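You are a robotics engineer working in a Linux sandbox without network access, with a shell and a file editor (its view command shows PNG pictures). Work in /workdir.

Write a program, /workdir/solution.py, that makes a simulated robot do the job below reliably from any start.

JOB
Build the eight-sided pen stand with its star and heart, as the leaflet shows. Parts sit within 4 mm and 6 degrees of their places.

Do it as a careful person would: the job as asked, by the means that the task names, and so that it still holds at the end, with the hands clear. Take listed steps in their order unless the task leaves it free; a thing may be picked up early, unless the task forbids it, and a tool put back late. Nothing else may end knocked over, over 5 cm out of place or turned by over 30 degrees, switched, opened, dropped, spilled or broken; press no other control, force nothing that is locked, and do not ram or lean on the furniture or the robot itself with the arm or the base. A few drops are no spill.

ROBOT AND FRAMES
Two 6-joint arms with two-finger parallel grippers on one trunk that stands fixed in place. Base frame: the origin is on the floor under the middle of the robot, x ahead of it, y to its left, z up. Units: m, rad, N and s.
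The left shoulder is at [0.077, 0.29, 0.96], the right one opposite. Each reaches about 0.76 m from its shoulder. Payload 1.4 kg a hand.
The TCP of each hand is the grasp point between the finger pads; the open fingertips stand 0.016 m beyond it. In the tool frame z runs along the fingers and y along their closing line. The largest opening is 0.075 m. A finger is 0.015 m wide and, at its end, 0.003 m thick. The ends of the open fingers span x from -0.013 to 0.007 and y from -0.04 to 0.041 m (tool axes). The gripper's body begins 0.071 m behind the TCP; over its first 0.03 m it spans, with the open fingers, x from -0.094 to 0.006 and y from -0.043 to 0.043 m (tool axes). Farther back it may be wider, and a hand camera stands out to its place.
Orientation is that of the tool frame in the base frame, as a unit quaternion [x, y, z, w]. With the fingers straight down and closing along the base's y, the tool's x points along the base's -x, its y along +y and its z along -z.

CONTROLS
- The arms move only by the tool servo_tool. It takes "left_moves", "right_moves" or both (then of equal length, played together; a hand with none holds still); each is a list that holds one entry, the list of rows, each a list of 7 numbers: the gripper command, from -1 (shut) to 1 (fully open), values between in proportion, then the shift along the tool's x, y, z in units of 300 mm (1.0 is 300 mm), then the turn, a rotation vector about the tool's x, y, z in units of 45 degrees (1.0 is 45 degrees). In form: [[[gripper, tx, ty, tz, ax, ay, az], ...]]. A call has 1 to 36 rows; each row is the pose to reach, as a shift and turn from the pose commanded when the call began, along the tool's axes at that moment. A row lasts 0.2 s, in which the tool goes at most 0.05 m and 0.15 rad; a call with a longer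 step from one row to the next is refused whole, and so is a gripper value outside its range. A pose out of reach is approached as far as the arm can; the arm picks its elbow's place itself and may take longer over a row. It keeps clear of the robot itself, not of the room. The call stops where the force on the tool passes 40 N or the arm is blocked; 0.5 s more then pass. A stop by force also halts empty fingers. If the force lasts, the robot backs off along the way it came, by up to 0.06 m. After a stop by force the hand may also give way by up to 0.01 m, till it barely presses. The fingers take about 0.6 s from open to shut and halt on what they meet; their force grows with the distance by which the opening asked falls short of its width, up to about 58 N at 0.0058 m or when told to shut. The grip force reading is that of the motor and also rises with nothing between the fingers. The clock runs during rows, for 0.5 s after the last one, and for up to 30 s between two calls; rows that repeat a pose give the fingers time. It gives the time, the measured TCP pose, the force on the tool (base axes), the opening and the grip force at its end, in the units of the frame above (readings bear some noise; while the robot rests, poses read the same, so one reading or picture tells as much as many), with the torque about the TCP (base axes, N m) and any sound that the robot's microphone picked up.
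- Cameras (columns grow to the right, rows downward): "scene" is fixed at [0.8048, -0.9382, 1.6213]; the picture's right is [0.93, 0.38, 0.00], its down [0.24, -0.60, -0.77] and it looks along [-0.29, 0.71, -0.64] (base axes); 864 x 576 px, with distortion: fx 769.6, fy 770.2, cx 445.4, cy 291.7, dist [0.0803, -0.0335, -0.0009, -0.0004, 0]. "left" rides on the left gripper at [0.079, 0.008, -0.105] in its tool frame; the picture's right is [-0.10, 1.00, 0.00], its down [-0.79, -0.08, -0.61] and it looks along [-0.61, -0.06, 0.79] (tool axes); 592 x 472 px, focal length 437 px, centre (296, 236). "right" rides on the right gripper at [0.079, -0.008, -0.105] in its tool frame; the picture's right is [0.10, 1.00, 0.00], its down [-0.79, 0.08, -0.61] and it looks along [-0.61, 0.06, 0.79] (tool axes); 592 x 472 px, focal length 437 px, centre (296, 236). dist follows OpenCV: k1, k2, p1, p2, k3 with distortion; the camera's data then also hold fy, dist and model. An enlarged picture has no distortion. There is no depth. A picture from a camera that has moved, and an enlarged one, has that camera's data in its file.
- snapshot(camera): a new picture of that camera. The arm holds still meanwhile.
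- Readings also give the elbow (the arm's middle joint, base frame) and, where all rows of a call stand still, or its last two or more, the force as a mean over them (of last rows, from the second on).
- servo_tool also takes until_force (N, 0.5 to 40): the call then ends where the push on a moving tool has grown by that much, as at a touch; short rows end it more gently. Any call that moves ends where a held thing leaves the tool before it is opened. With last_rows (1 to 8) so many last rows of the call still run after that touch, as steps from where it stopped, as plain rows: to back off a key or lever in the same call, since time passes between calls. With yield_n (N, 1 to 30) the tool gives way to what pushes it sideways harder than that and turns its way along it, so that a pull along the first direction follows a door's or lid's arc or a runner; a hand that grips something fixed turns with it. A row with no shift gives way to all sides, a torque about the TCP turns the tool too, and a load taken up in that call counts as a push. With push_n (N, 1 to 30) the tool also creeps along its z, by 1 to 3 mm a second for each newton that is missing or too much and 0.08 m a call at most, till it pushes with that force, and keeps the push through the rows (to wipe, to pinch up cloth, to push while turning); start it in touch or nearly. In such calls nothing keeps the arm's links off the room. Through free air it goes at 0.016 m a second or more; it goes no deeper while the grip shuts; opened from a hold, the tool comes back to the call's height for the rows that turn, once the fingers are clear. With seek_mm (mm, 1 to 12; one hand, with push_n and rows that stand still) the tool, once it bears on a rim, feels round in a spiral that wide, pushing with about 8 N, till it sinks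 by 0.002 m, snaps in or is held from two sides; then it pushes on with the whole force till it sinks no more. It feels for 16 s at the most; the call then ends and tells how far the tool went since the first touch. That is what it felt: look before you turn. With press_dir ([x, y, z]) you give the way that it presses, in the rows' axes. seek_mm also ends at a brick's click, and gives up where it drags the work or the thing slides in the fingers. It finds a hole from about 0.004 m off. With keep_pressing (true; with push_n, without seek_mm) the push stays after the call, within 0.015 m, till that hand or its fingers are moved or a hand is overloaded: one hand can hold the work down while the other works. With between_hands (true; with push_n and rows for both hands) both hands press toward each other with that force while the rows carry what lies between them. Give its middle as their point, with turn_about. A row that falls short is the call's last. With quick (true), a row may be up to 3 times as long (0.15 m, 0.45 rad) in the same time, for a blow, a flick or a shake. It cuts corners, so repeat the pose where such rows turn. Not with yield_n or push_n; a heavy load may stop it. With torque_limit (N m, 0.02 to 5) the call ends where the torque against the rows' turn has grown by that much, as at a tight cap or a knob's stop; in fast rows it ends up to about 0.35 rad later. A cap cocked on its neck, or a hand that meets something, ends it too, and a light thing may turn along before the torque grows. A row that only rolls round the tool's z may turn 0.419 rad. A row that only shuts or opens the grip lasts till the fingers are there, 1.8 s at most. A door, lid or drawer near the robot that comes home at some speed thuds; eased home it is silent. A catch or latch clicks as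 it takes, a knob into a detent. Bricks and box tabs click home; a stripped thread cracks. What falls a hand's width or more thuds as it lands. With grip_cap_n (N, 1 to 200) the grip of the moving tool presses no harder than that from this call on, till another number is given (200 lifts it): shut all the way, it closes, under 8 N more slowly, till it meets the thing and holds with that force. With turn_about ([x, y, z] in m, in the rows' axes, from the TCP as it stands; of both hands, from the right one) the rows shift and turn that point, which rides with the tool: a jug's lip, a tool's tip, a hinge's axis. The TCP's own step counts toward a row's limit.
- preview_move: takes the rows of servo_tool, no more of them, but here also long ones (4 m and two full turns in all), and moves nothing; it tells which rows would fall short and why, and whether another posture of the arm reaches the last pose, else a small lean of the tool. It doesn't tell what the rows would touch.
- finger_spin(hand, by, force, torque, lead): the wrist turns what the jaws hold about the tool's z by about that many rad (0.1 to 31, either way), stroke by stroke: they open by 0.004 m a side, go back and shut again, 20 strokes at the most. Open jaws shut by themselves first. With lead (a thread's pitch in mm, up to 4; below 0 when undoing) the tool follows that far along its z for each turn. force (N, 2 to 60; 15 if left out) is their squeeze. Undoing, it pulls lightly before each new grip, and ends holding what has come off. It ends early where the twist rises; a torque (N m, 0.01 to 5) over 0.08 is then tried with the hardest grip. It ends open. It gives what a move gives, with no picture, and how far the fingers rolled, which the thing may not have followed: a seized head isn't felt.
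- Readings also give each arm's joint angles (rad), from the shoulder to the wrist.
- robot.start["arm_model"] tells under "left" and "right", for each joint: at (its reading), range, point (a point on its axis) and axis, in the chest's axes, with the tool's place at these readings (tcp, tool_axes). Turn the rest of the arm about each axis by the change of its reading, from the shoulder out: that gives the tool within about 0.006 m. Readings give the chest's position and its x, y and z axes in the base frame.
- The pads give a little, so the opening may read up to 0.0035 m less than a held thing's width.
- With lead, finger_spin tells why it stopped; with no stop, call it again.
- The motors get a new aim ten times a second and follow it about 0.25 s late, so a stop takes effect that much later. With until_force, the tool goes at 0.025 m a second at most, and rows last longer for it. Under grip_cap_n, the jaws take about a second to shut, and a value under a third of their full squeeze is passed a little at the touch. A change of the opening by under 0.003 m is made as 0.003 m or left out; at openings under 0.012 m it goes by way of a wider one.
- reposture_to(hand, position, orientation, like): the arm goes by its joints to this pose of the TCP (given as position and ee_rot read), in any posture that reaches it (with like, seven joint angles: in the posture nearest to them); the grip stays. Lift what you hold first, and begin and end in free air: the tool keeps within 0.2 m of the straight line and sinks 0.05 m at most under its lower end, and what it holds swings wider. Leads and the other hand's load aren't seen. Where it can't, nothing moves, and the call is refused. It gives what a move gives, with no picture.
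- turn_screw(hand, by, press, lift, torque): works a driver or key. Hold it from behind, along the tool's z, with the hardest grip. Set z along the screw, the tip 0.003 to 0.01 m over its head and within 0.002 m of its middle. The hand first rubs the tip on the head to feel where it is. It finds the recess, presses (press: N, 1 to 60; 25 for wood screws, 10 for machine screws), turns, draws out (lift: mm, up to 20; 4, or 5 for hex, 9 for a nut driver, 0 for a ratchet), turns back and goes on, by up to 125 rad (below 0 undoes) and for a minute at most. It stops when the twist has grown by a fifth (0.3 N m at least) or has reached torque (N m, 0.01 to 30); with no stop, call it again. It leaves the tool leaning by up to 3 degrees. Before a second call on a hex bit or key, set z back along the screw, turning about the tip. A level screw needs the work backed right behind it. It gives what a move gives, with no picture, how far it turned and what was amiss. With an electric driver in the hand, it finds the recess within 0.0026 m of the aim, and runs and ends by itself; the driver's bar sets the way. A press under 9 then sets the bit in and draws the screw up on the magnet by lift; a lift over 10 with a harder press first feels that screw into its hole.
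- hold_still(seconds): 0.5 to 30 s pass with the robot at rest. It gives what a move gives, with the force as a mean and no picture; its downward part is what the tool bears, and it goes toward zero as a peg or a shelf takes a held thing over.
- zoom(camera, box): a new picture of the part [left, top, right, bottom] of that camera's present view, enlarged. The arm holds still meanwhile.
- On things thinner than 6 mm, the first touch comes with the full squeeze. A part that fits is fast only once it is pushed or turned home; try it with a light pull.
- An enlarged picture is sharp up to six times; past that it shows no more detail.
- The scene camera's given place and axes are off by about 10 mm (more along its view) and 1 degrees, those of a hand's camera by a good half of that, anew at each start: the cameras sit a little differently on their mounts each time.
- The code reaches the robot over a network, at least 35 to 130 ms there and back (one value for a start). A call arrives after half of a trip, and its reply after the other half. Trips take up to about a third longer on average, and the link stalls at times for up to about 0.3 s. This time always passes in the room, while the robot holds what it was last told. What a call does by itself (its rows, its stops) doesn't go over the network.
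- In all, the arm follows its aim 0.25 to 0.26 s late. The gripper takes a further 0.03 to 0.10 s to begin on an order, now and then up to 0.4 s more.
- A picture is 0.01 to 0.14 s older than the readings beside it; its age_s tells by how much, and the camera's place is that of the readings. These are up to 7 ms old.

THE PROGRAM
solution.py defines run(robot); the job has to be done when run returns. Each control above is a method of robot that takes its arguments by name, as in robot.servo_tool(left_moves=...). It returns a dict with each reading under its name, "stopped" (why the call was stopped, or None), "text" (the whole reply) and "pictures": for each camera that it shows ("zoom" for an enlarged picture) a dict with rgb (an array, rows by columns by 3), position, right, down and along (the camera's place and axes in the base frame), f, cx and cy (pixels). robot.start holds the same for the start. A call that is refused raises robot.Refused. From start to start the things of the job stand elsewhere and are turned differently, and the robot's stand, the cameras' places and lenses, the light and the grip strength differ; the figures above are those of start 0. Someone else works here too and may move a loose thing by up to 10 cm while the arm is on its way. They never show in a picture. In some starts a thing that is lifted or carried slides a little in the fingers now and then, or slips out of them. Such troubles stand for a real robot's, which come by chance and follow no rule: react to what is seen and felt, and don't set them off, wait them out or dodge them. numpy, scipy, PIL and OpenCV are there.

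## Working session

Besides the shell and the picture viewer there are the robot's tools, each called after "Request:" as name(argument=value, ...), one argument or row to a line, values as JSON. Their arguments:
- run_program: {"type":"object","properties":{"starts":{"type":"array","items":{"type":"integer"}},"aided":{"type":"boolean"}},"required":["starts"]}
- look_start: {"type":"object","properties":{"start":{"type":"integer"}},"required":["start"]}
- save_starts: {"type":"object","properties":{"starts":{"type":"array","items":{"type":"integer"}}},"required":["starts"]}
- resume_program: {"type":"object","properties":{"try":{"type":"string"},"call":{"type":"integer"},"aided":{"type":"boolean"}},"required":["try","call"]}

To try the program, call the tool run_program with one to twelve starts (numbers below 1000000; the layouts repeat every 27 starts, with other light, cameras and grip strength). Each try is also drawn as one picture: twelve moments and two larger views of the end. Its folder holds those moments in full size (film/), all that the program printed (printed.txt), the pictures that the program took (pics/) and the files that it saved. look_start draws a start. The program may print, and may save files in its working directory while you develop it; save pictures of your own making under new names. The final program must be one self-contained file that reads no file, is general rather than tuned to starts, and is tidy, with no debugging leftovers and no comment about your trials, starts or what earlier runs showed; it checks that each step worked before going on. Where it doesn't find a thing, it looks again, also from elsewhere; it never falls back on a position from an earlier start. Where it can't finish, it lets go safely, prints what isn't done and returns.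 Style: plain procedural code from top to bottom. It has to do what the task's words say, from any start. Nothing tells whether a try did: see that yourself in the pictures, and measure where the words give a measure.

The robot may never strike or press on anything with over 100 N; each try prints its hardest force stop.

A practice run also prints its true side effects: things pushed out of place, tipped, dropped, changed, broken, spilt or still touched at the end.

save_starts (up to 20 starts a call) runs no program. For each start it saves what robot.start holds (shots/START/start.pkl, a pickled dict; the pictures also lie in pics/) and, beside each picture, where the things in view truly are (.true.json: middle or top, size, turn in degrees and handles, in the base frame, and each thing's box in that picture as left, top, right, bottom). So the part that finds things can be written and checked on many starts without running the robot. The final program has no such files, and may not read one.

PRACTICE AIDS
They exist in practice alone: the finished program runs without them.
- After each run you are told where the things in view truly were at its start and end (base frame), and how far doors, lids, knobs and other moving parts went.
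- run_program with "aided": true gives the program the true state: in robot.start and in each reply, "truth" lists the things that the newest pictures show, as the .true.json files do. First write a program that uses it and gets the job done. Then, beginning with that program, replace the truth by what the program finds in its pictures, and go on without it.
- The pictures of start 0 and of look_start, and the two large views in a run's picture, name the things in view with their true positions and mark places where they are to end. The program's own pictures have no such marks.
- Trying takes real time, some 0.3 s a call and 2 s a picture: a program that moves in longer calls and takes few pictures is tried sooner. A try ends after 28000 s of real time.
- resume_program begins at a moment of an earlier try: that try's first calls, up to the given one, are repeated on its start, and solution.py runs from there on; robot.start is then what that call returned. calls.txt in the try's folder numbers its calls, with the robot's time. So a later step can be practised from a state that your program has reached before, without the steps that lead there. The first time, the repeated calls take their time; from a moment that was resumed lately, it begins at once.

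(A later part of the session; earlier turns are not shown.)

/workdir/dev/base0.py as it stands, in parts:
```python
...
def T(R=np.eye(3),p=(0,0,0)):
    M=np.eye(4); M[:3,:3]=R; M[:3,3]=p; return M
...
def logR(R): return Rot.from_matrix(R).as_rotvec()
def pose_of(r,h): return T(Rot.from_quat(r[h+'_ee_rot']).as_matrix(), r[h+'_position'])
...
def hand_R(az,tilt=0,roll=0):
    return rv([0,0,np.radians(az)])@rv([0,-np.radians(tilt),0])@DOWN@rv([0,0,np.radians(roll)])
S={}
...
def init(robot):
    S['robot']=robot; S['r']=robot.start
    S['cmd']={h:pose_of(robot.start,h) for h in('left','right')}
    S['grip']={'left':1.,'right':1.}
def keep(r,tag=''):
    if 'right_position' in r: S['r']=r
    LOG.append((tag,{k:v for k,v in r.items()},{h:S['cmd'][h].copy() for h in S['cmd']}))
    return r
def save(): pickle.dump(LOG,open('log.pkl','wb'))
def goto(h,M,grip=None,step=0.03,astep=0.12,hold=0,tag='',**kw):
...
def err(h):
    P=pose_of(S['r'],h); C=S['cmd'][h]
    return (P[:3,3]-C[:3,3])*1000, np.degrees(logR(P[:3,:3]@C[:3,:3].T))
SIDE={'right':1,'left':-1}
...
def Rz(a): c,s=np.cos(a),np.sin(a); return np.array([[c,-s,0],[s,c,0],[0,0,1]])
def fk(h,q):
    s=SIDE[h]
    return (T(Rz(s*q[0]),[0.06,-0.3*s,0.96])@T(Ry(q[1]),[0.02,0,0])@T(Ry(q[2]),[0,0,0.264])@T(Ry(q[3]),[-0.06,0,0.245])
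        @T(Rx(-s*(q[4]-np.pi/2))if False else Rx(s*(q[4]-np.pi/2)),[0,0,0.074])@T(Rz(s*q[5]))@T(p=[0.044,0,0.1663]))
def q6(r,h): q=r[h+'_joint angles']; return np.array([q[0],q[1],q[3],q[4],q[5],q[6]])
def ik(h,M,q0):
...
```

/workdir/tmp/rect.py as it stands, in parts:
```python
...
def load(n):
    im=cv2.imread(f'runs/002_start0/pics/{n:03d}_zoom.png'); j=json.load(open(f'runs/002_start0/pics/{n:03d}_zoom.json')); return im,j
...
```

View /workdir/runs/003_start12/pics/005_right.png

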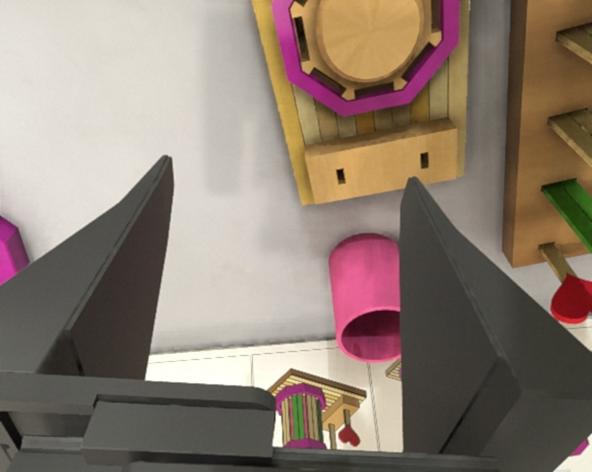

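```bash
cd /workdir; cat >> dev/base0.py <<'E'
def play(h,Ms,grip=None,tag='',**kw):
    if grip is not None: S['grip'][h]=grip
    Ci=np.linalg.inv(S['cmd'][h]); rows=[]
    for M in Ms:
        D=Ci@M; rows.append([float(x) for x in (S['grip'][h],*(D[:3,3]/0.3),*(logR(D[:3,:3])/(np.pi/4)))])
    r=S['robot'].servo_tool(**{h+'_moves':[rows]},**kw)
    S['cmd'][h]=Ms[-1].copy()
    if r['stopped']: print('STOPPED',r['stopped'])
    return keep(r,tag)
def jerr(h):
    q=q6(S['r'],h); qc=ik(h,S['cmd'][h],q); qm=ik(h,pose_of(S['r'],h),q)
    return np.round((qm-qc)*1000,1)
E
cat dev/base0.py > solution.py; cat >> solution.py <<'E'
def run(robot):
    init(robot)
    h='right'
    M=T(hand_R(25),[0.44,-0.16,0.89])
    goto(h,T(hand_R(25),[0.42,-0.17,0.97]))
    r=goto(h,M); print(r.get('pictures',{}).keys())
    def show(t): print(t,S['r']['clock'],err(h)[0],jerr(h),S['r']['right_ft_force'])
    show('arrive')
    for s in (0.5,0.5,1,2,4,8):
        keep(robot.hold_still(seconds=s)); show('hold')
    qc=ik(h,M,q6(S['r'],h))
    rng=np.random.default_rng(0)
    print('--- repeat from above')
    for k in range(5):
        goto(h,T(p=[0,0,0.03])@M); show('up'); goto(h,M,step=0.005); show('down')
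    for name,amp,per,n in (('a',1.0,2,20),('b',1.0,4,32),('c',2.0,2,30)):
        print('--- dither',name)
        for k in range(5):
            goto(h,T(p=rng.uniform(-0.015,0.015,3))@M)
            A=amp*np.array([0.012,0.03,-0.03,0.025,0.012,0.012])
            Ms=[fk(h,qc+A*(1-i/n)*np.cos(2*np.pi*i/per)) for i in range(n+1)]
            try: play(h,Ms); show('dither')
            except robot.Refused as e: print(e); break
            keep(robot.hold_still(seconds=2)); show('   hold')
    print('--- ramps')
    for j in (0,1,2,3,4,5):
        q=qc.copy(); out=[]
        play(h,[fk(h,q)])
        for d in [1]*14+[-1]*14:
            q[j]+=d*0.004*(-1 if j in(1,2) else 1)
            play(h,[fk(h,q)]); out.append(round(jerr(h)[j]+(q[j]-qc[j])*1000,1))
        print(j,[float(x) for x in out])
    save()
E
```

```text
(no output)
```

Request:
run_program(
  starts=[12],
)

```text
start 12: the program ran to its end; ended at 314 s after 237 calls; force stops 0; side effects: none; picture: runs/004_start12/film.png
truly, at the start (base frame, m): pen stand base middle [0.467, -0.109, 0.76], turned -135.0 degrees; card liner middle [0.583, -0.016, 0.776], turned 145.0 degrees; eight-sided rim middle [0.723, -0.273, 0.749], turned -109.0 degrees; card star middle [0.45, 0.111, 0.814], turned -42.0 degrees; card heart middle [0.493, 0.069, 0.784], turned -42.0 degrees; plain stave middle [0.325, -0.032, 0.803], turned -42.0 degrees; green stave middle [0.356, 0.003, 0.803], turned -42.0 degrees; plain stave middle [0.396, -0.033, 0.803], turned -42.0 degrees; green stave middle [0.365, -0.068, 0.803], turned -42.0 degrees; plain stave middle [0.427, 0.001, 0.803], turned -42.0 degrees; green stave middle [0.387, 0.037, 0.803], turned -42.0 degrees; plain stave middle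 [0.418, 0.071, 0.803], turned -42.0 degrees; green stave middle [0.458, 0.035, 0.803], turned -42.0 degrees; stave holder middle [0.405, 0.017, 0.75], turned -42.0 degrees; pen stand leaflet middle [0.723, 0.098, 0.873], turned -50.0 degrees
truly, at the end (base frame, m): pen stand base middle [0.467, -0.109, 0.76], turned -135.0 degrees; card liner middle [0.583, -0.016, 0.776], turned 145.0 degrees; eight-sided rim middle [0.723, -0.273, 0.749], turned -109.0 degrees; card star middle [0.45, 0.111, 0.814], turned -42.0 degrees; card heart middle [0.493, 0.069, 0.784], turned -42.0 degrees; plain stave middle [0.325, -0.032, 0.803], turned -42.0 degrees; green stave middle [0.356, 0.003, 0.803], turned -42.0 degrees; plain stave middle [0.396, -0.033, 0.803], turned -42.0 degrees; green stave middle [0.365, -0.068, 0.803], turned -42.0 degrees; plain stave middle [0.427, 0.001, 0.803], turned -42.0 degrees; green stave middle [0.387, 0.037, 0.803], turned -42.0 degrees; plain stave middle [0.418, 0.071, 0.803], turned -42.0 degrees; green stave middle [0.458, 0.035, 0.803], turned -42.0 degrees; stave holder middle [0.405, 0.017, 0.75], turned -42.0 degrees; pen stand leaflet middle [0.723, 0.098, 0.873], turned -50.0 degrees
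1.3 -0.8 -0.9] [-1.2  4.8 -2.8  8.  -1.4 -0.5] [-0.5, -0.3, 0.2]
   hold 98.2 [-1.3 -0.8 -0.9] [-1.1  2.5  0.7  4.7 -1.1 -0.4] [0.0, 0.5, -0.6]
dither 106.1 [ 0.5  0.  -0.6] [ 0.5  2.8 -2.3 -0.2  2.  -0.8] [0.7, 0.4, 0.1]
   hold 108.6 [ 0.5  0.  -0.6] [ 0.5  2.8 -2.3 -0.2  2.  -0.8] [1.0, 0.7, -0.5]
dither 116.5 [-0.3 -0.4 -1.5] [ 0.5  6.2 -3.5  3.8  3.1  1.2] [0.8, 0.9, -0.1]
   hold 119.1 [-0.3 -0.4 -1.4] [ 0.5  6.2 -3.8  4.1  3.1  1.2] [0.4, 0.1, 0.0]
dither 127.0 [ 0.8 -0.3 -0.1] [ 0.4  1.4 -2.2 -0.6  4.2 -0.8] [-1.1, -0.4, -0.8]
   hold 129.6 [ 0.8 -0.3 -0.1] [ 0.4  1.4 -2.2 -0.6  4.2 -0.8] [-0.4, -0.9, -0.8]
--- dither c
dither 137.1 [ 0.2 -0.1 -0.9] [ 0.4  3.7 -2.4  0.9  1.7 -0.8] [2.2, 0.0, -0.2]
   hold 139.6 [ 0.1 -0.2 -0.9] [ 0.1  5.4 -4.9  3.7  1.4 -1.1] [2.0, 0.2, 0.4]
dither 147.2 [ 0.4  0.  -0.2] [ 0.4  4.4 -6.4  4.2  1.7 -0.8] [1.7, -0.3, -0.3]
   hold 149.7 [ 0.4  0.  -0.2] [ 0.4  4.4 -6.4  4.2  1.7 -0.8] [1.8, 0.2, 0.2]
dither 157.2 [-0.6 -0.4 -1.2] [ 0.4 -0.1  5.4 -3.   1.7 -0.8] [-0.4, -0.8, -1.1]
   hold 159.8 [-0.5 -0.4 -1.1] [ 0.3  0.2  4.4 -2.4  1.7 -0.9] [-1.8, -0.1, -1.0]
dither 167.3 [-0.5 -0.5 -0.4] [-0.2  2.1 -1.1  3.3  1.4  0.5] [-1.2, -0.6, -0.4]
   hold 169.9 [-0.4 -0.5 -0.4] [-0.3  2.5 -1.9  3.7  1.4  0.5] [-1.3, -0.9, -0.8]
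dither 177.4 [-0.3 -0.8 -0.2] [ 0.9  2.9 -3.3  5.2  5.4 -2.3] [-0.4, -0.4, -0.5]
   hold 179.9 [-0.2 -0.8 -0.2] [ 0.8  3.4 -4.   5.5  5.4 -2.4] [-0.7, 0.2, -1.1]
--- ramps
0 [2.9, 5.7, 8.0, 11.7, 16.9, 18.7, 24.7, 28.6, 28.8, 36.5, 39.0, 43.5, 47.0, 50.0, 49.0, 47.2, 44.4, 44.4, 41.7, 38.6, 32.9, 28.6, 26.3, 22.6, 20.5, 16.0, 12.5, 8.6]
1 [1.0, 1.1, 0.8, 1.1, -2.4, -0.2, -8.7, -8.8, -15.1, -14.5, -21.1, -21.7, -24.9, -30.4, -29.3, -29.3, -30.0, -29.6, -29.0, -29.9, -29.6, -29.0, -28.1, -26.3, -26.3, -23.4, -22.8, -22.0]
2 [4.2, -14.0, -13.5, -15.8, -17.3, -32.0, -34.9, -33.5, -44.1, -43.6, -47.7, -50.9, -52.4, -61.4, -55.2, -56.7, -45.5, -44.0, -45.5, -35.8, -35.9, -33.1, -22.4, -21.0, -19.0, -19.6, -8.1, 0.5]
3 [1.2, 4.2, 4.7, 5.6, 15.0, 18.0, 20.4, 26.7, 25.6, 39.2, 38.1, 38.7, 42.9, 45.6, 47.9, 49.0, 47.9, 44.1, 43.4, 41.0, 41.3, 28.6, 25.6, 27.4, 18.5, 15.5, 15.8, 18.3]
4 [4.5, 4.5, 9.6, 9.3, 9.3, 17.5, 17.5, 27.4, 27.4, 25.7, 35.9, 35.9, 43.8, 43.6, 43.8, 44.1, 42.1, 42.1, 42.1, 37.9, 38.2, 38.2, 32.2, 32.0, 22.1, 22.1, 16.1, 15.8]
5 [-0.3, -0.1, 1.0, 9.0, 10.1, 17.2, 18.0, 25.7, 25.9, 25.9, 33.9, 33.9, 41.8, 50.1, 48.8, 48.7, 49.6, 45.9, 43.8, 43.8, 34.1, 34.1, 26.0, 25.9, 25.6, 13.5, 13.7, 4.3]
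```

```bash
cd /workdir; cat $(ls -d runs/* | tail -1)/printed.txt | cut -c1-400
```

```text
dict_keys([])
arrive 2.7 [-0.2  0.7  8.2] [ -0.  -17.8  -4.6   9.6  -4.2   0.7] [2.1, 1.4, 2.0]
hold 3.8 [-0.3  0.6  8.1] [ -0.2 -18.3  -3.2   8.8  -4.2   0.6] [0.0, -0.5, 1.4]
hold 4.8 [-0.3  0.5  8. ] [ -0.4 -18.5  -2.6   8.4  -4.2   0.4] [-0.2, -0.4, 0.7]
hold 6.4 [-0.4  0.5  7.9] [ -0.3 -18.9  -1.5   7.7  -4.2   0.5] [-0.9, 0.5, 0.4]
hold 9.0 [-0.4  0.5  7.7] [ -0.3 -18.8  -0.9   6.9  -4.2   0.5] [-1.1, 0.0, 1.8]
hold 13.5 [-0.5  0.3  7.2] [ -0.6 -19.4   2.1   4.5  -4.2   0.1] [0.4, -0.4, 1.3]
hold 22.1 [-0.4  0.1  6.7] [ -1.2 -16.8   0.    6.   -4.5  -0.5] [-0.8, 0.0, 0.8]
--- repeat from above
up 23.0 [ 0.  -0.1  2.2] [ -1.2 -12.9  11.3  -8.9  -2.5  -0.5] [-4.3, -1.5, -3.3]
down 25.0 [-0.2  0.4  7.5] [ -0.  -15.4  -5.5  10.4  -2.5   0.7] [1.4, -0.1, 1.6]
up 26.0 [0.1 1.4 1.4] [  2.2 -14.7  16.9 -16.6  -1.9   1. ] [0.4, -0.3, 0.2]
down 28.0 [1.5 0.8 8.7] [ -0.3 -12.2 -16.3  14.1  -2.    0.4] [-1.0, 0.4, 1.6]
up 29.0 [-0.5  0.4 -1. ] [ -0.1  -7.3  15.6 -12.8  -3.4   0.6] [-4.3, -1.5, -1.7]
down 30.9 [-0.1 -0.3  4.9] [ -1.8 -10.6  -2.7   6.7  -3.1  -1. ] [1.0, 0.5, 0.4]
up 31.9 [-0.3  0.9 -0.8] [  0.2  -8.2  15.9 -14.5  -5.1   0.9] [-3.2, -0.8, -1.2]
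down 33.8 [-0.1  0.6  5.8] [-0.6 -9.7 -7.7 10.7 -5.1  0.1] [1.1, 1.3, 0.1]
up 34.9 [-0.5  0.1 -0.9] [-0.6 -5.4 12.3 -9.4 -3.7 -1.9] [-6.6, -2.6, -2.8]
down 36.9 [1.7 1.  7.8] [ -0.2  -8.3 -18.9  14.8  -2.2   0.6] [2.7, 1.9, 1.7]
--- dither a
dither 42.4 [-0.4 -0.5 -0.2] [-0.1  2.4 -2.5  4.4  1.4 -1.3] [1.4, 0.1, 0.0]
   hold 44.9 [-0.5 -0.5 -0.2] [-0.   1.9 -1.7  4.   1.4 -1.2] [-0.2, -0.1, -0.7]
dither 50.5 [ 0.8 -0.2  0.8] [ 0.6  1.2 -5.4  2.8  4.2 -0.6] [-1.8, -0.9, -0.3]
   hold 53.0 [ 0.9 -0.2  0.8] [ 0.6  1.6 -6.2  3.1  4.2 -0.7] [-1.3, -0.5, -0.4]
dither 58.5 [ 0.2 -0.3 -0.8] [ 0.7  3.7 -2.6  1.5  3.7 -0.5] [-0.3, -0.4, -0.2]
   hold 61.1 [ 0.1 -0.3 -0.8] [ 0.8  3.2 -1.8  1.2  3.7 -0.4] [-0.4, -0.3, -0.4]
dither 66.6 [-0.3 -0.2 -1.1] [ 0.6  1.5  2.3 -1.5  1.7 -0.7] [-1.1, -0.4, 0.1]
   hold 69.1 [-0.2 -0.2 -1. ] [ 0.5  1.8  1.2 -0.8  1.7 -0.7] [-0.4, -0.5, -1.2]
dither 74.7 [-1.  -0.3 -1.8] [1.4 3.4 2.5 0.6 3.1 0.2] [0.4, 1.5, -0.4]
   hold 77.2 [-1.  -0.3 -1.7] [1.4 3.4 2.2 0.9 3.1 0.2] [0.3, -0.3, -0.7]
--- dither b
dither 85.1 [-0.1 -0.8 -0.6] [-1.1  3.4 -2.7  3.5  1.4 -0.4] [-0.8, 0.0, -0.4]
   hold 87.7 [ 0.  -0.8 -0.6] [-1.2  3.9 -3.4  3.8  1.4 -0.5] [-0.7, 0.3, 0.0]
dither 95.6 [-1.3 -0.8 -0.9] [-1.2  4.8 -2.8  8.  -1.4 -0.5] [-0.5, -0.3, 0.2]
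   hold 98.2 [-1.3 -0.8 -0.9] [-1.1  2.5  0.7  4.7 -1.1 -0.4] [0.0, 0.5, -0.6]
dither 106.1 [ 0.5  0.  -0.6] [ 0.5  2.8 -2.3 -0.2  2.  -0.8] [0.7, 0.4, 0.1]
   hold 108.6 [ 0.5  0.  -0.6] [ 0.5  2.8 -2.3 -0.2  2.  -0.8] [1.0, 0.7, -0.5]
dither 116.5 [-0.3 -0.4 -1.5] [ 0.5  6.2 -3.5  3.8  3.1  1.2] [0.8, 0.9, -0.1]
   hold 119.1 [-0.3 -0.4 -1.4] [ 0.5  6.2 -3.8  4.1  3.1  1.2] [0.4, 0.1, 0.0]
dither 127.0 [ 0.8 -0.3 -0.1] [ 0.4  1.4 -2.2 -0.6  4.2 -0.8] [-1.1, -0.4, -0.8]
   hold 129.6 [ 0.8 -0.3 -0.1] [ 0.4  1.4 -2.2 -0.6  4.2 -0.8] [-0.4, -0.9, -0.8]
--- dither c
dither 137.1 [ 0.2 -0.1 -0.9] [ 0.4  3.7 -2.4  0.9  1.7 -0.8] [2.2, 0.0, -0.2]
   hold 139.6 [ 0.1 -0.2 -0.9] [ 0.1  5.4 -4.9  3.7  1.4 -1.1] [2.0, 0.2, 0.4]
dither 147.2 [ 0.4  0.  -0.2] [ 0.4  4.4 -6.4  4.2  1.7 -0.8] [1.7, -0.3, -0.3]
   hold 149.7 [ 0.4  0.  -0.2] [ 0.4  4.4 -6.4  4.2  1.7 -0.8] [1.8, 0.2, 0.2]
dither 157.2 [-0.6 -0.4 -1.2] [ 0.4 -0.1  5.4 -3.   1.7 -0.8] [-0.4, -0.8, -1.1]
   hold 159.8 [-0.5 -0.4 -1.1] [ 0.3  0.2  4.4 -2.4  1.7 -0.9] [-1.8, -0.1, -1.0]
dither 167.3 [-0.5 -0.5 -0.4] [-0.2  2.1 -1.1  3.3  1.4  0.5] [-1.2, -0.6, -0.4]
   hold 169.9 [-0.4 -0.5 -0.4] [-0.3  2.5 -1.9  3.7  1.4  0.5] [-1.3, -0.9, -0.8]
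dither 177.4 [-0.3 -0.8 -0.2] [ 0.9  2.9 -3.3  5.2  5.4 -2.3] [-0.4, -0.4, -0.5]
   hold 179.9 [-0.2 -0.8 -0.2] [ 0.8  3.4 -4.   5.5  5.4 -2.4] [-0.7, 0.2, -1.1]
--- ramps
0 [2.9, 5.7, 8.0, 11.7, 16.9, 18.7, 24.7, 28.6, 28.8, 36.5, 39.0, 43.5, 47.0, 50.0, 49.0, 47.2, 44.4, 44.4, 41.7, 38.6, 32.9, 28.6, 26.3, 22.6, 20.5, 16.0, 12.5, 8.6]
1 [1.0, 1.1, 0.8, 1.1, -2.4, -0.2, -8.7, -8.8, -15.1, -14.5, -21.1, -21.7, -24.9, -30.4, -29.3, -29.3, -30.0, -29.6, -29.0, -29.9, -29.6, -29.0, -28.1, -26.3, -26.3, -23.4, -22.8, -22.0]
2 [4.2, -14.0, -13.5, -15.8, -17.3, -32.0, -34.9, -33.5, -44.1, -43.6, -47.7, -50.9, -52.4, -61.4, -55.2, -56.7, -45.5, -44.0, -45.5, -35.8, -35.9, -33.1, -22.4, -21.0, -19.0, -19.6, -8.1, 0.5]
3 [1.2, 4.2, 4.7, 5.6, 15.0, 18.0, 20.4, 26.7, 25.6, 39.2, 38.1, 38.7, 42.9, 45.6, 47.9, 49.0, 47.9, 44.1, 43.4, 41.0, 41.3, 28.6, 25.6, 27.4, 18.5, 15.5, 15.8, 18.3]
4 [4.5, 4.5, 9.6, 9.3, 9.3, 17.5, 17.5, 27.4, 27.4, 25.7, 35.9, 35.9, 43.8, 43.6, 43.8, 44.1, 42.1, 42.1, 42.1, 37.9, 38.2, 38.2, 32.2, 32.0, 22.1, 22.1, 16.1, 15.8]
5 [-0.3, -0.1, 1.0, 9.0, 10.1, 17.2, 18.0, 25.7, 25.9, 25.9, 33.9, 33.9, 41.8, 50.1, 48.8, 48.7, 49.6, 45.9, 43.8, 43.8, 34.1, 34.1, 26.0, 25.9, 25.6, 13.5, 13.7, 4.3]
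```

```bash
cd /workdir; cat >> dev/base0.py <<'E'
def project(pic,X):
    d=np.asarray(X)-pic['position']
    z=d@pic['along']
    return np.stack([pic['cx']+pic['f']*(d@pic['right'])/z,pic['cy']+pic['f']*(d@pic['down'])/z],-1)
def cam_of(h):
    P=pose_of(S['r'],h); s=SIDE[h]
    R=np.array([[0.10*s,1,0],[-0.79,0.08*s,-0.61],[-0.61,0.06*s,0.79]]).T
    u,_,vt=np.linalg.svd(R); R=P[:3,:3]@u@vt
    return dict(position=P[:3,:3]@[0.079,-0.008*s,-0.105]+P[:3,3],right=R[:,0],down=R[:,1],along=R[:,2],f=437.1,cx=296,cy=236)
def zoom_at(h,X,z,tag=''):
    u,v=project(cam_of(h),X); w,hh=296/z,236/z
    u=np.clip(u,w,592-w); v=np.clip(v,hh,472-hh)
    return keep(S['robot'].zoom(camera=h,box=[int(u-w),int(v-hh),int(u+w),int(v+hh)]),tag)
def truth(name): return [t for t in S['robot'].start['truth'] if t['name']==name]
E
cat dev/base0.py > solution.py; cat >> solution.py <<'E'
def run(robot):
    init(robot)
    h='right'
    b=truth('pen stand base')[0]; c=np.array(b['centre']); a=np.radians(b['yaw']); ring=c+Rz(a)@[0.026,0,0.008]
    goto(h,T(hand_R(25),[0.42,-0.17,0.97]))
    for roll,tilt,dz,back in [(0,0,0.13,-0.03),(0,-15,0.11,-0.03),(0,15,0.10,0.04),(45,0,0.12,-0.02),(90,0,0.12,-0.02),(-45,0,0.12,-0.02),(-90,0,0.12,-0.02),(0,0,0.06,0)]:
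        R=hand_R(25,tilt,roll)
        M=T(R,ring+[0,0,dz]+R[:,0]*back)
        goto(h,M); print(err(h))
        keep(robot.snapshot(camera=h),'snap')
        zoom_at(h,c,1.4,'base')
        zoom_at(h,ring,2.0,'ring')
    zoom_at(h,ring+Rz(a)@[-0.031,0,0],4,'pocket')
    zoom_at(h,ring+Rz(a)@[0.031,0,0],4,'pocket')
    M=T(hand_R(25),ring+[0.02,0.01,0.11]); goto(h,M)
    rng=np.random.default_rng(0)
    for k in range(24):
        M2=T(p=rng.uniform(-0.008,0.008,3))@M
        goto(h,M2); zoom_at(h,ring,1.7,'small')
    goto(h,M,grip=-1,hold=5); keep(robot.snapshot(camera=h),'shut'); print(S['r']['text'])
    goto(h,M,grip=-0.6,hold=5); keep(robot.snapshot(camera=h),'part'); print(S['r']['text'])
    P=pose_of(S['r'],h)[:3,3]
    u,v=project(robot.start['pictures']['scene'],P+[0,0,0.04])
    keep(robot.zoom(camera='scene',box=[int(u-105),int(v-70),int(u+105),int(v+70)]),'hand')
    keep(robot.snapshot(camera='scene'),'hand')
    save()
E
```

```text
(no output)
```

Request:
run_program(
  starts=[19],
  aided=true,
)

```text
start 19: the program ran to its end; ended at 45 s after 90 calls; force stops 0; side effects: none; picture: runs/005_start19/film.png
truly, at the start (base frame, m): pen stand base middle [0.492, -0.098, 0.76], turned 46.0 degrees; card liner middle [0.673, -0.318, 0.776], turned -142.0 degrees; eight-sided rim middle [0.555, -0.214, 0.749], turned 75.0 degrees; card star middle [0.448, 0.136, 0.814], turned -42.0 degrees; card heart middle [0.491, 0.095, 0.784], turned -42.0 degrees; plain stave middle [0.324, -0.007, 0.803], turned -42.0 degrees; green stave middle [0.354, 0.028, 0.803], turned -42.0 degrees; plain stave middle [0.395, -0.008, 0.803], turned -42.0 degrees; green stave middle [0.364, -0.043, 0.803], turned -42.0 degrees;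 plain stave middle [0.425, 0.026, 0.803], turned -42.0 degrees; green stave middle [0.385, 0.062, 0.803], turned -42.0 degrees; plain stave middle [0.416, 0.096, 0.803], turned -42.0 degrees; green stave middle [0.456, 0.06, 0.803], turned -42.0 degrees; stave holder middle [0.403, 0.042, 0.75], turned -42.0 degrees
truly, at the end (base frame, m): pen stand base middle [0.492, -0.098, 0.76], turned 46.0 degrees; card liner middle [0.673, -0.318, 0.776], turned -142.0 degrees; eight-sided rim middle [0.555, -0.214, 0.749], turned 75.0 degrees; card star middle [0.448, 0.136, 0.814], turned -42.0 degrees; card heart middle [0.491, 0.095, 0.784], turned -42.0 degrees; plain stave middle [0.324, -0.007, 0.803], turned -42.0 degrees; green stave middle [0.354, 0.028, 0.803], turned -42.0 degrees; plain stave middle [0.395, -0.008, 0.803], turned -42.0 degrees; green stave middle [0.364, -0.043, 0.803], turned -42.0 degrees; plain stave middle [0.425, 0.026, 0.803], turned -42.0 degrees; green stave middle [0.385, 0.062, 0.803], turned -42.0 degrees; plain stave middle [0.416, 0.096, 0.803], turned -42.0 degrees; green stave middle [0.456, 0.06, 0.803], turned -42.0 degrees; stave holder middle [0.403, 0.042, 0.75], turned -42.0 degrees; pen stand leaflet middle [0.739, 0.095, 0.873], turned -44.0 degrees
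(array([-86.3504, -76.8814,  53.1   ]), array([ 0.845 , -0.6344,  0.07  ]))
(array([-86.2239, -75.9494,  79.4646]), array([  7.0289, -14.0271,   0.0127]))
(array([-82.7441, -73.6741,  58.4528]), array([  5.7831, -13.1339,  -0.2106]))
(array([-92.055 , -79.1624,  72.7   ]), array([  5.873 , -14.3371,   0.5965]))
(array([-91.0135, -77.1767,  63.9   ]), array([  5.746 , -12.7852,   0.5947]))
(array([-90.9015, -77.3967,  67.9   ]), array([  6.3427, -12.6623,  -0.7591]))
(array([-91.1088, -78.429 ,  63.5   ]), array([  6.2194, -12.6747,  -0.744 ]))
(array([-77.5611, -72.1028,  73.5   ]), array([  5.7527, -14.2655,   0.7679]))
clock: 42.5
left_position: [0.3011, 0.1445, 1.0025]
left_ee_rot: [0.001, 1.0, -0.008, 0.003]
left_ft_force: [-0.5, -0.3, 0.1]
left_mean force: [0.04, -0.14, 0.04]
left_torque: [-0.02, 0.01, 0.0]
left_width: 0.075
left_grasp_force: 0.0
left_joint angles: [0.494, 0.194, 0.0, 1.522, 1.412, 1.56, 0.492]
left_elbow: [0.1219, 0.2657, 1.2191]
right_position: [0.4378, -0.1448, 0.9521]
right_ee_rot: [-0.212, 0.969, 0.026, 0.125]
right_ft_force: [-0.7, 0.6, 0.2]
right_mean force: [-0.67, 0.38, 0.13]
right_torque: [0.0, 0.02, -0.07]
right_width: 0.0
right_grasp_force: 41.8
right_joint angles: [0.391, 0.463, 0.0, 1.353, 1.07, 1.562, -0.038]
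right_elbow: [0.1871, -0.248, 1.1961]
right joints allow a turn about the tool's z of: [2.094, -2.094]
chest position: [-0.0001, 0.0, 0.9601]
chest axes: [[1.0, 0.0, 0.0], [0.0, 1.0, 0.0], [0.0, 0.0, 1.0]]
clock: 44.5
left_position: [0.3011, 0.1445, 1.0025]
left_ee_rot: [0.001, 1.0, -0.008, 0.003]
left_ft_force: [0.2, 0.2, 0.1]
left_mean force: [0.01, -0.02, 0.04]
left_torque: [-0.06, 0.0, 0.02]
left_width: 0.075
left_grasp_force: 0.1
left_joint angles: [0.494, 0.194, 0.0, 1.522, 1.412, 1.56, 0.492]
left_elbow: [0.1219, 0.2657, 1.2191]
right_position: [0.438, -0.145, 0.9524]
right_ee_rot: [-0.214, 0.969, 0.026, 0.125]
right_ft_force: [-3.1, -1.2, -1.9]
right_mean force: [-3.03, -0.79, -1.22]
right_torque: [0.01, 0.0, -0.06]
right_width: 0.015
right_grasp_force: 0.0
right_joint angles: [0.391, 0.463, 0.0, 1.351, 1.072, 1.562, -0.044]
right_elbow: [0.1871, -0.248, 1.1961]
right joints allow a turn about the tool's z of: [2.094, -2.094]
chest position: [-0.0001, 0.0, 0.9601]
chest axes: [[1.0, 0.0, 0.0], [0.0, 1.0, 0.0], [0.0, 0.0, 1.0]]
```

```bash
cd /workdir; cat > dev/mont.py <<'E'
import sys,glob,cv2,numpy as np
def montage(ims,cols,scale=1.0,out='/workdir/tmp/m.png',labels=None):
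    H=int(max(i.shape[0] for i in ims)*scale); W=int(max(i.shape[1] for i in ims)*scale)
    rows=(len(ims)+cols-1)//cols
    M=np.zeros((rows*H,cols*W,3),np.uint8)
    for k,i in enumerate(ims):
        s=min(H/i.shape[0],W/i.shape[1])
        i=cv2.resize(i,None,fx=s,fy=s,interpolation=cv2.INTER_AREA)[:H,:W].copy()
        if labels: cv2.putText(i,labels[k],(4,16),0,0.5,(0,0,0),3); cv2.putText(i,labels[k],(4,16),0,0.5,(0,255,255),1)
        M[k//cols*H:k//cols*H+i.shape[0],k%cols*W:k%cols*W+i.shape[1]]=i
    cv2.imwrite(out,M)
if __name__=='__main__':
    fs=sys.argv[3:]
    montage([cv2.imread(f) for f in fs],int(sys.argv[1]),float(sys.argv[2]),labels=[f.split('/')[-1][:-4] for f in fs])
E
D=$(ls -d runs/* | tail -1); ls $D/pics/*.png | xargs -n1 basename | tr '\n' ' '; python3 dev/mont.py 3 0.9 $(ls $D/pics/*zoom.png | sed -n '1p;3p;5p;9p;13p;16,18p') $(ls $D/pics/*right.png | tail -1)
```

```text
000_left.png 000_right.png 000_scene.png 003_right.png 004_zoom.png 005_zoom.png 007_right.png 008_zoom.png 009_zoom.png 012_right.png 013_zoom.png 014_zoom.png 016_right.png 017_zoom.png 018_zoom.png 020_right.png 021_zoom.png 022_zoom.png 025_right.png 026_zoom.png 027_zoom.png 029_right.png 030_zoom.png 031_zoom.png 034_right.png 035_zoom.png 036_zoom.png 037_zoom.png 038_zoom.png 041_zoom.png 043_zoom.png 045_zoom.png 047_zoom.png 050_zoom.png 052_zoom.png 054_zoom.png 056_zoom.png 058_zoom.png 060_zoom.png 062_zoom.png 065_zoom.png 067_zoom.png 069_zoom.png 071_zoom.png 073_zoom.png 075_zoom.png 077_zoom.png 080_zoom.png 082_zoom.png 084_zoom.png 086_zoom.png 088_zoom.png 090_zoom.png 093_right.png 095_right.png 096_zoom.png 097_scene.png 
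```

View /workdir/tmp/m.png

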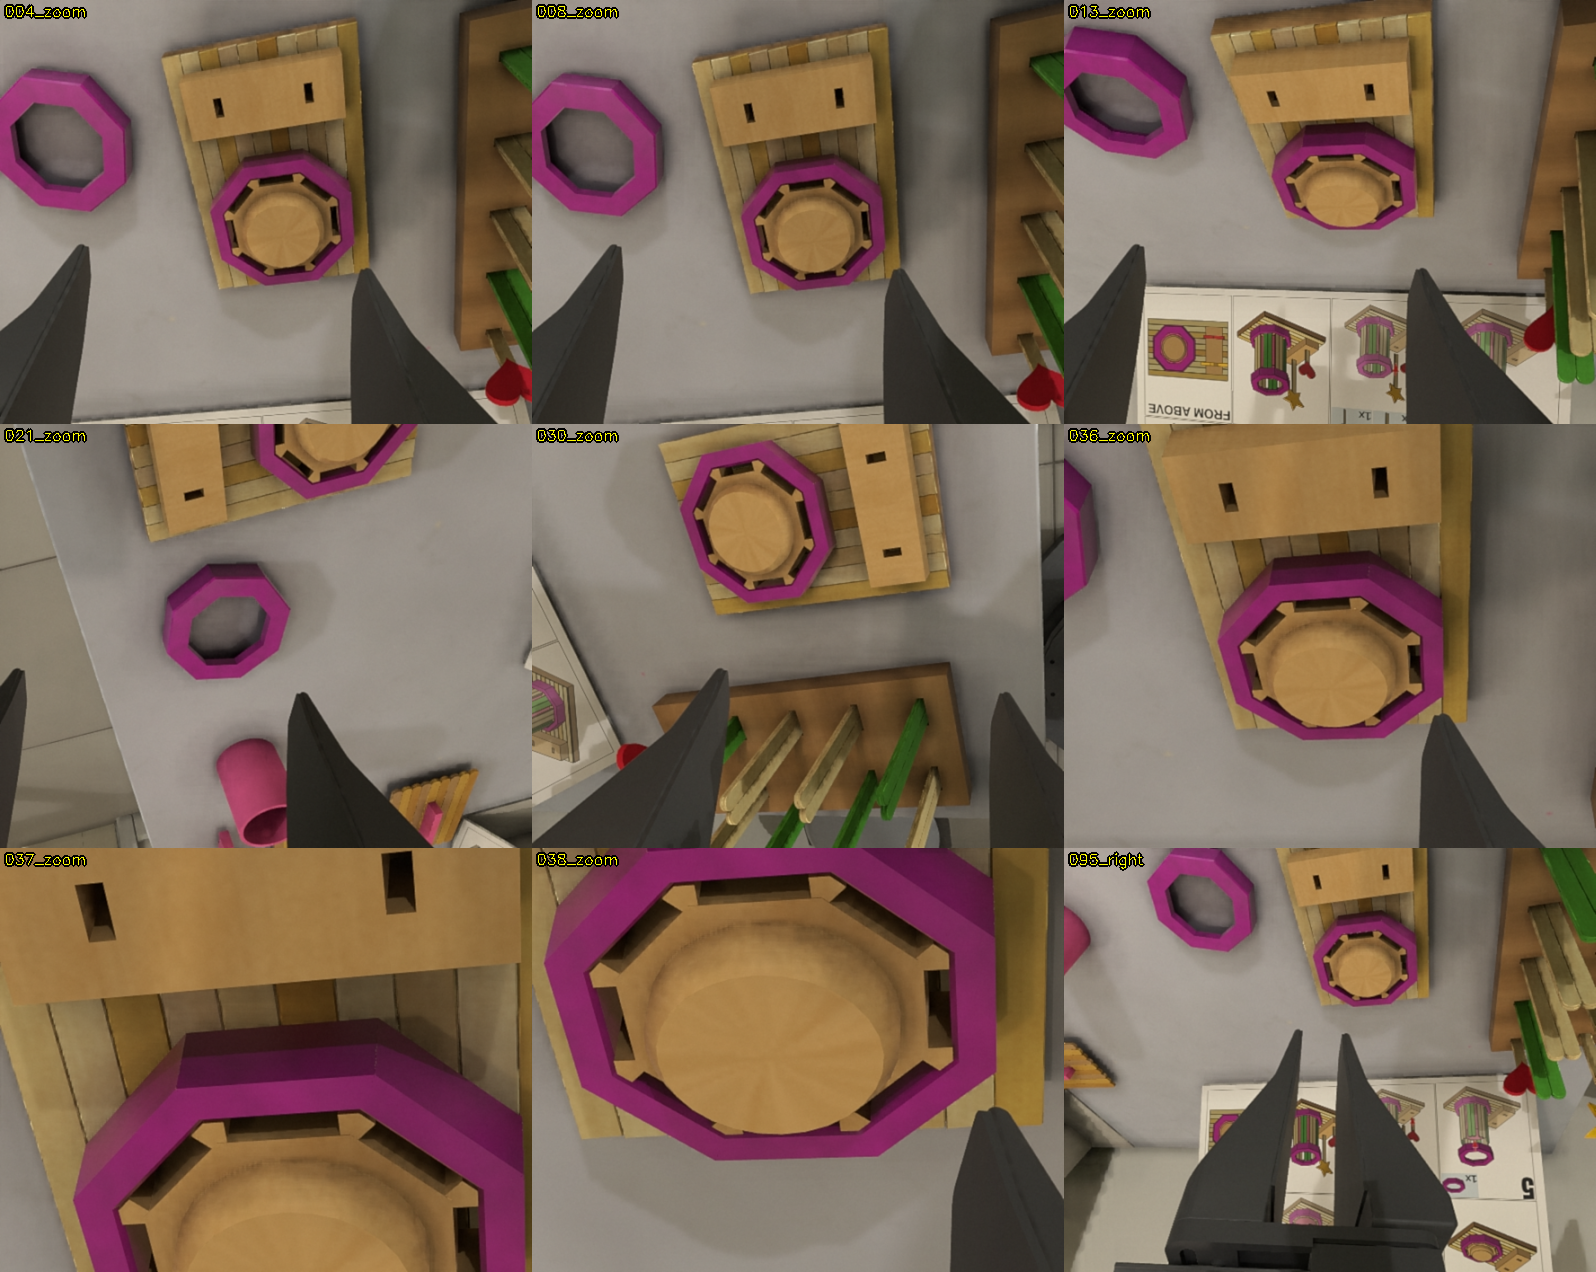

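```bash
cd /workdir; D=runs/005_start19/pics; python3 - <<'E'
import cv2
D='/workdir/runs/005_start19/pics/'
a=cv2.imread(D+'038_zoom.png'); b=cv2.imread(D+'031_zoom.png')
import numpy as np
g=lambda x:(255*(x/255.)**0.6).astype(np.uint8)
cv2.imwrite('/workdir/tmp/a.png',g(cv2.resize(a[:360],None,fx=2.6,fy=2.6,interpolation=cv2.INTER_CUBIC)))
cv2.imwrite('/workdir/tmp/b.png',g(cv2.resize(b[:320,100:],None,fx=3,fy=3,interpolation=cv2.INTER_CUBIC)))
E
```

```text
(no output)
```

View /workdir/tmp/a.png

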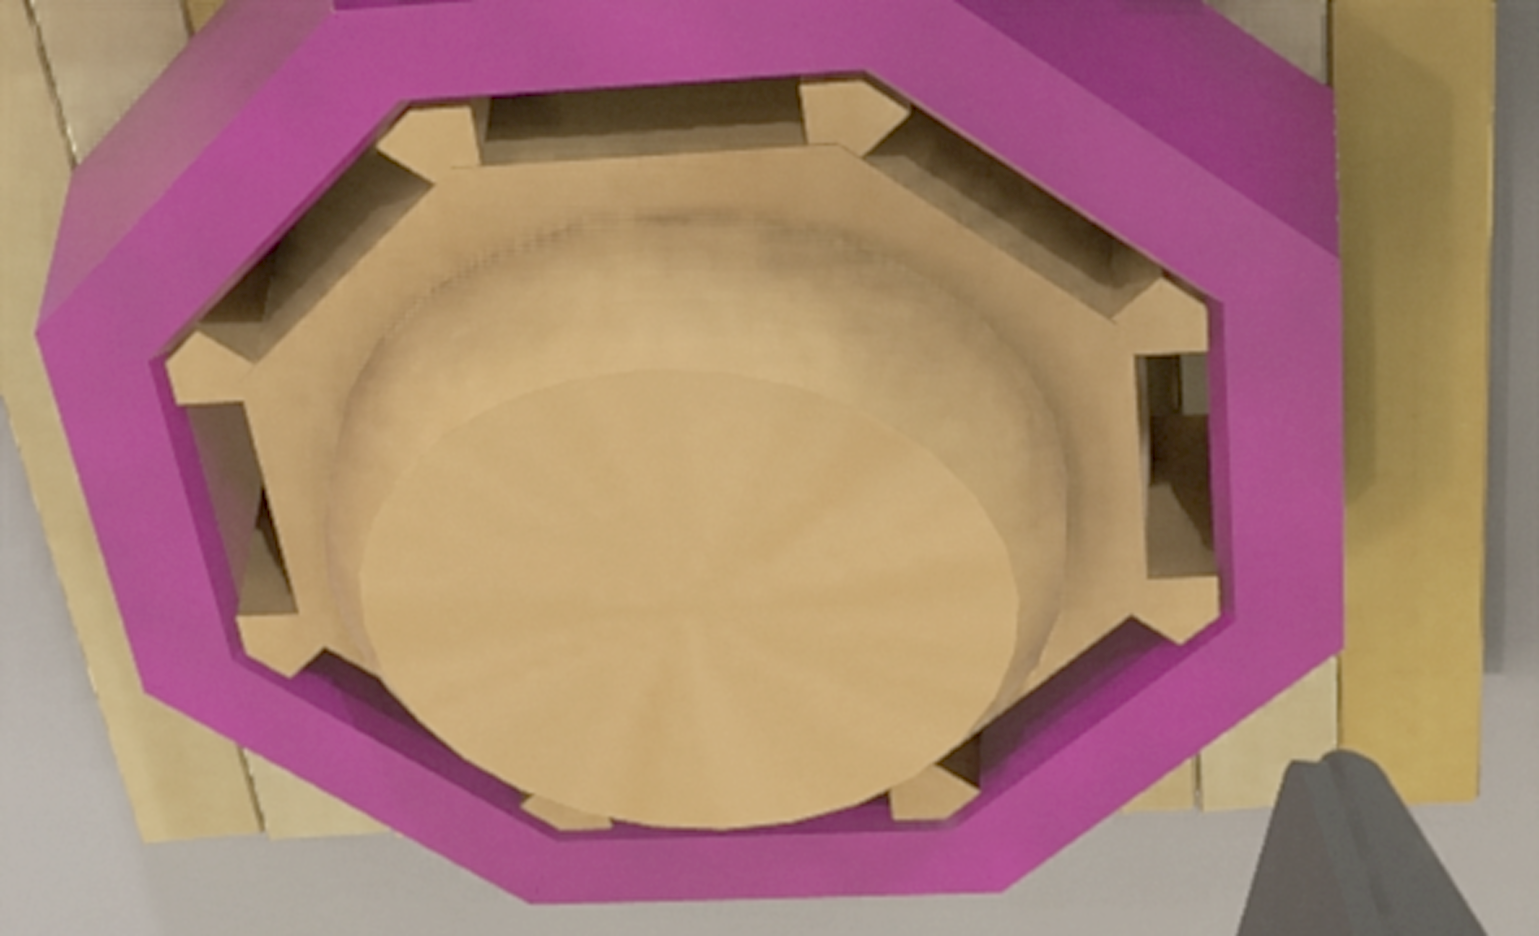

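View /workdir/runs/005_start19/pics/096_zoom.png

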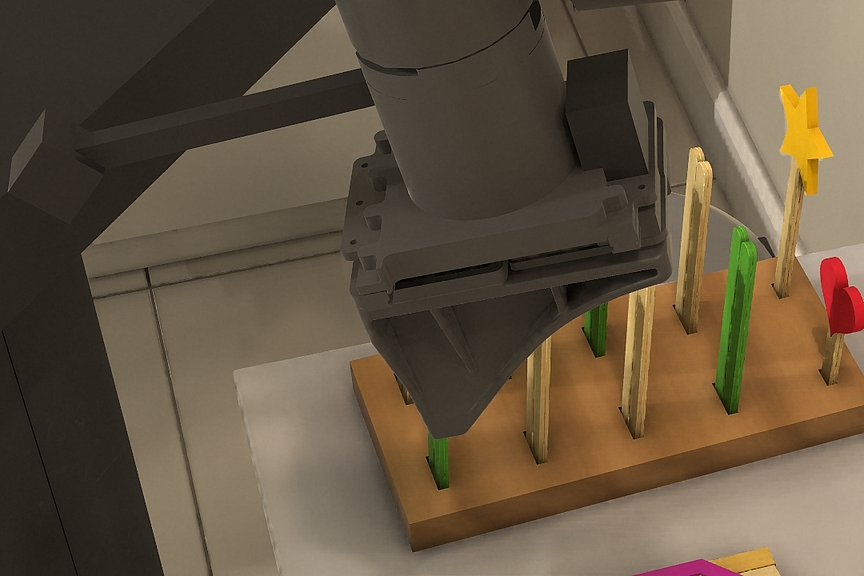

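```bash
cd /workdir; cat > dev/geo1.py <<'E'
import sys; sys.path.insert(0,'/workdir/dev')
from base0 import *
import cv2
from scipy.optimize import least_squares
from scipy.ndimage import map_coordinates
def cam_T(p):
    R=np.array([p['right'],p['down'],p['along']]).T; u,_,vt=np.linalg.svd(R)
    return T(u@vt,p['position'])
def proj(p,C,X):   # C: object->camera
    Y=X@C[:3,:3].T+C[:3,3]
    return np.stack([p['cx']+p['f']*Y[...,0]/Y[...,2],p['cy']+p['f']*Y[...,1]/Y[...,2]],-1)
def octa(a,z,cx=0):
    t=np.radians(22.5+45*np.arange(8)); r=a/np.cos(np.pi/8)
    return np.c_[cx+r*np.cos(t),r*np.sin(t),np.full(8,z)]
def rect(x0,x1,y0,y1,z): return np.array([[x0,y0,z],[x1,y0,z],[x1,y1,z],[x0,y1,z]],float)
def loop(P): return [(P[i],P[(i+1)%len(P)]) for i in range(len(P))]
G0=dict(ro=42,ri=34,zr=30,zp=12,rc=28.5,zc=29,pw=10.8,bx0=-68,bx1=-36,by=42,zb=30,sx=-52,sy=24,sl=5,sw=2,rx=26,br=21,zt=41)
def edges(g):
    E=[]
    E+=[(a,b,'ro') for a,b in loop(octa(g['ro'],g['zr'],g['rx']))]
    E+=[(a,b,'ri') for a,b in loop(octa(g['ri'],g['zr'],g['rx']))]
    E+=[(a,b,'rb') for a,b in loop(octa(g['ro'],g['zp'],g['rx']))]
    E+=[(a,b,'pl') for a,b in loop(rect(-78,78,-52,52,g['zp']))]
    E+=[(a,b,'pb') for a,b in loop(rect(-78,78,-52,52,0))]
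    E+=[(a,b,'bl') for a,b in loop(rect(g['bx0'],g['bx1'],-g['by'],g['by'],g['zb']))]
    for s in(-1,1): E+=[(a,b,'sl') for a,b in loop(rect(g['sx']-g['sl'],g['sx']+g['sl'],s*g['sy']-g['sw'],s*g['sy']+g['sw'],g['zb']))]
    for k in range(8):
        R=Rz(k*np.pi/4); o=np.array([g['rx'],0,0])
        P=rect(g['rc'],g['ri'],-g['pw'],g['pw'],g['zc'])@R.T+o
        E+=[(P[0],P[1],'pe'),(P[2],P[3],'pe'),(P[3],P[0],'pi')]
    t=np.linspace(0,2*np.pi,24,endpoint=False)
    E+=[(a,b,'bo') for a,b in loop(np.c_[g['rx']+g['br']*np.cos(t),g['br']*np.sin(t),np.full(24,g['zt'])])]
    return [(a/1000,b/1000,n) for a,b,n in E]
def draw(p,C,g,s=2):
    im=cv2.resize(p['rgb'][...,::-1],None,fx=s,fy=s,interpolation=cv2.INTER_CUBIC).copy()
    for a,b,n in edges(g):
        u=((proj(p,C,np.array([a,b]))+0.0)*s-0.5)*16
        cv2.line(im,tuple(u[0].astype(int)),tuple(u[1].astype(int)),(0,255,0),1,cv2.LINE_AA,4)
    return im
L=pickle.load(open('/workdir/runs/005_start19/log.pkl','rb'))
P=[(t,list(r['pictures'].values())[0]) for t,r,c in L if r.get('pictures')]
B=T(Rz(np.radians(46)),[0.492,-0.098,0.74])
if __name__=='__main__':
    from mont import montage
    sel=[p for t,p in P if t=='ring']
    montage([draw(p,np.linalg.inv(cam_T(p))@B,G0,1) for p in sel],4,0.8)
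E
python3 dev/geo1.py
```

```text
(no output)
```

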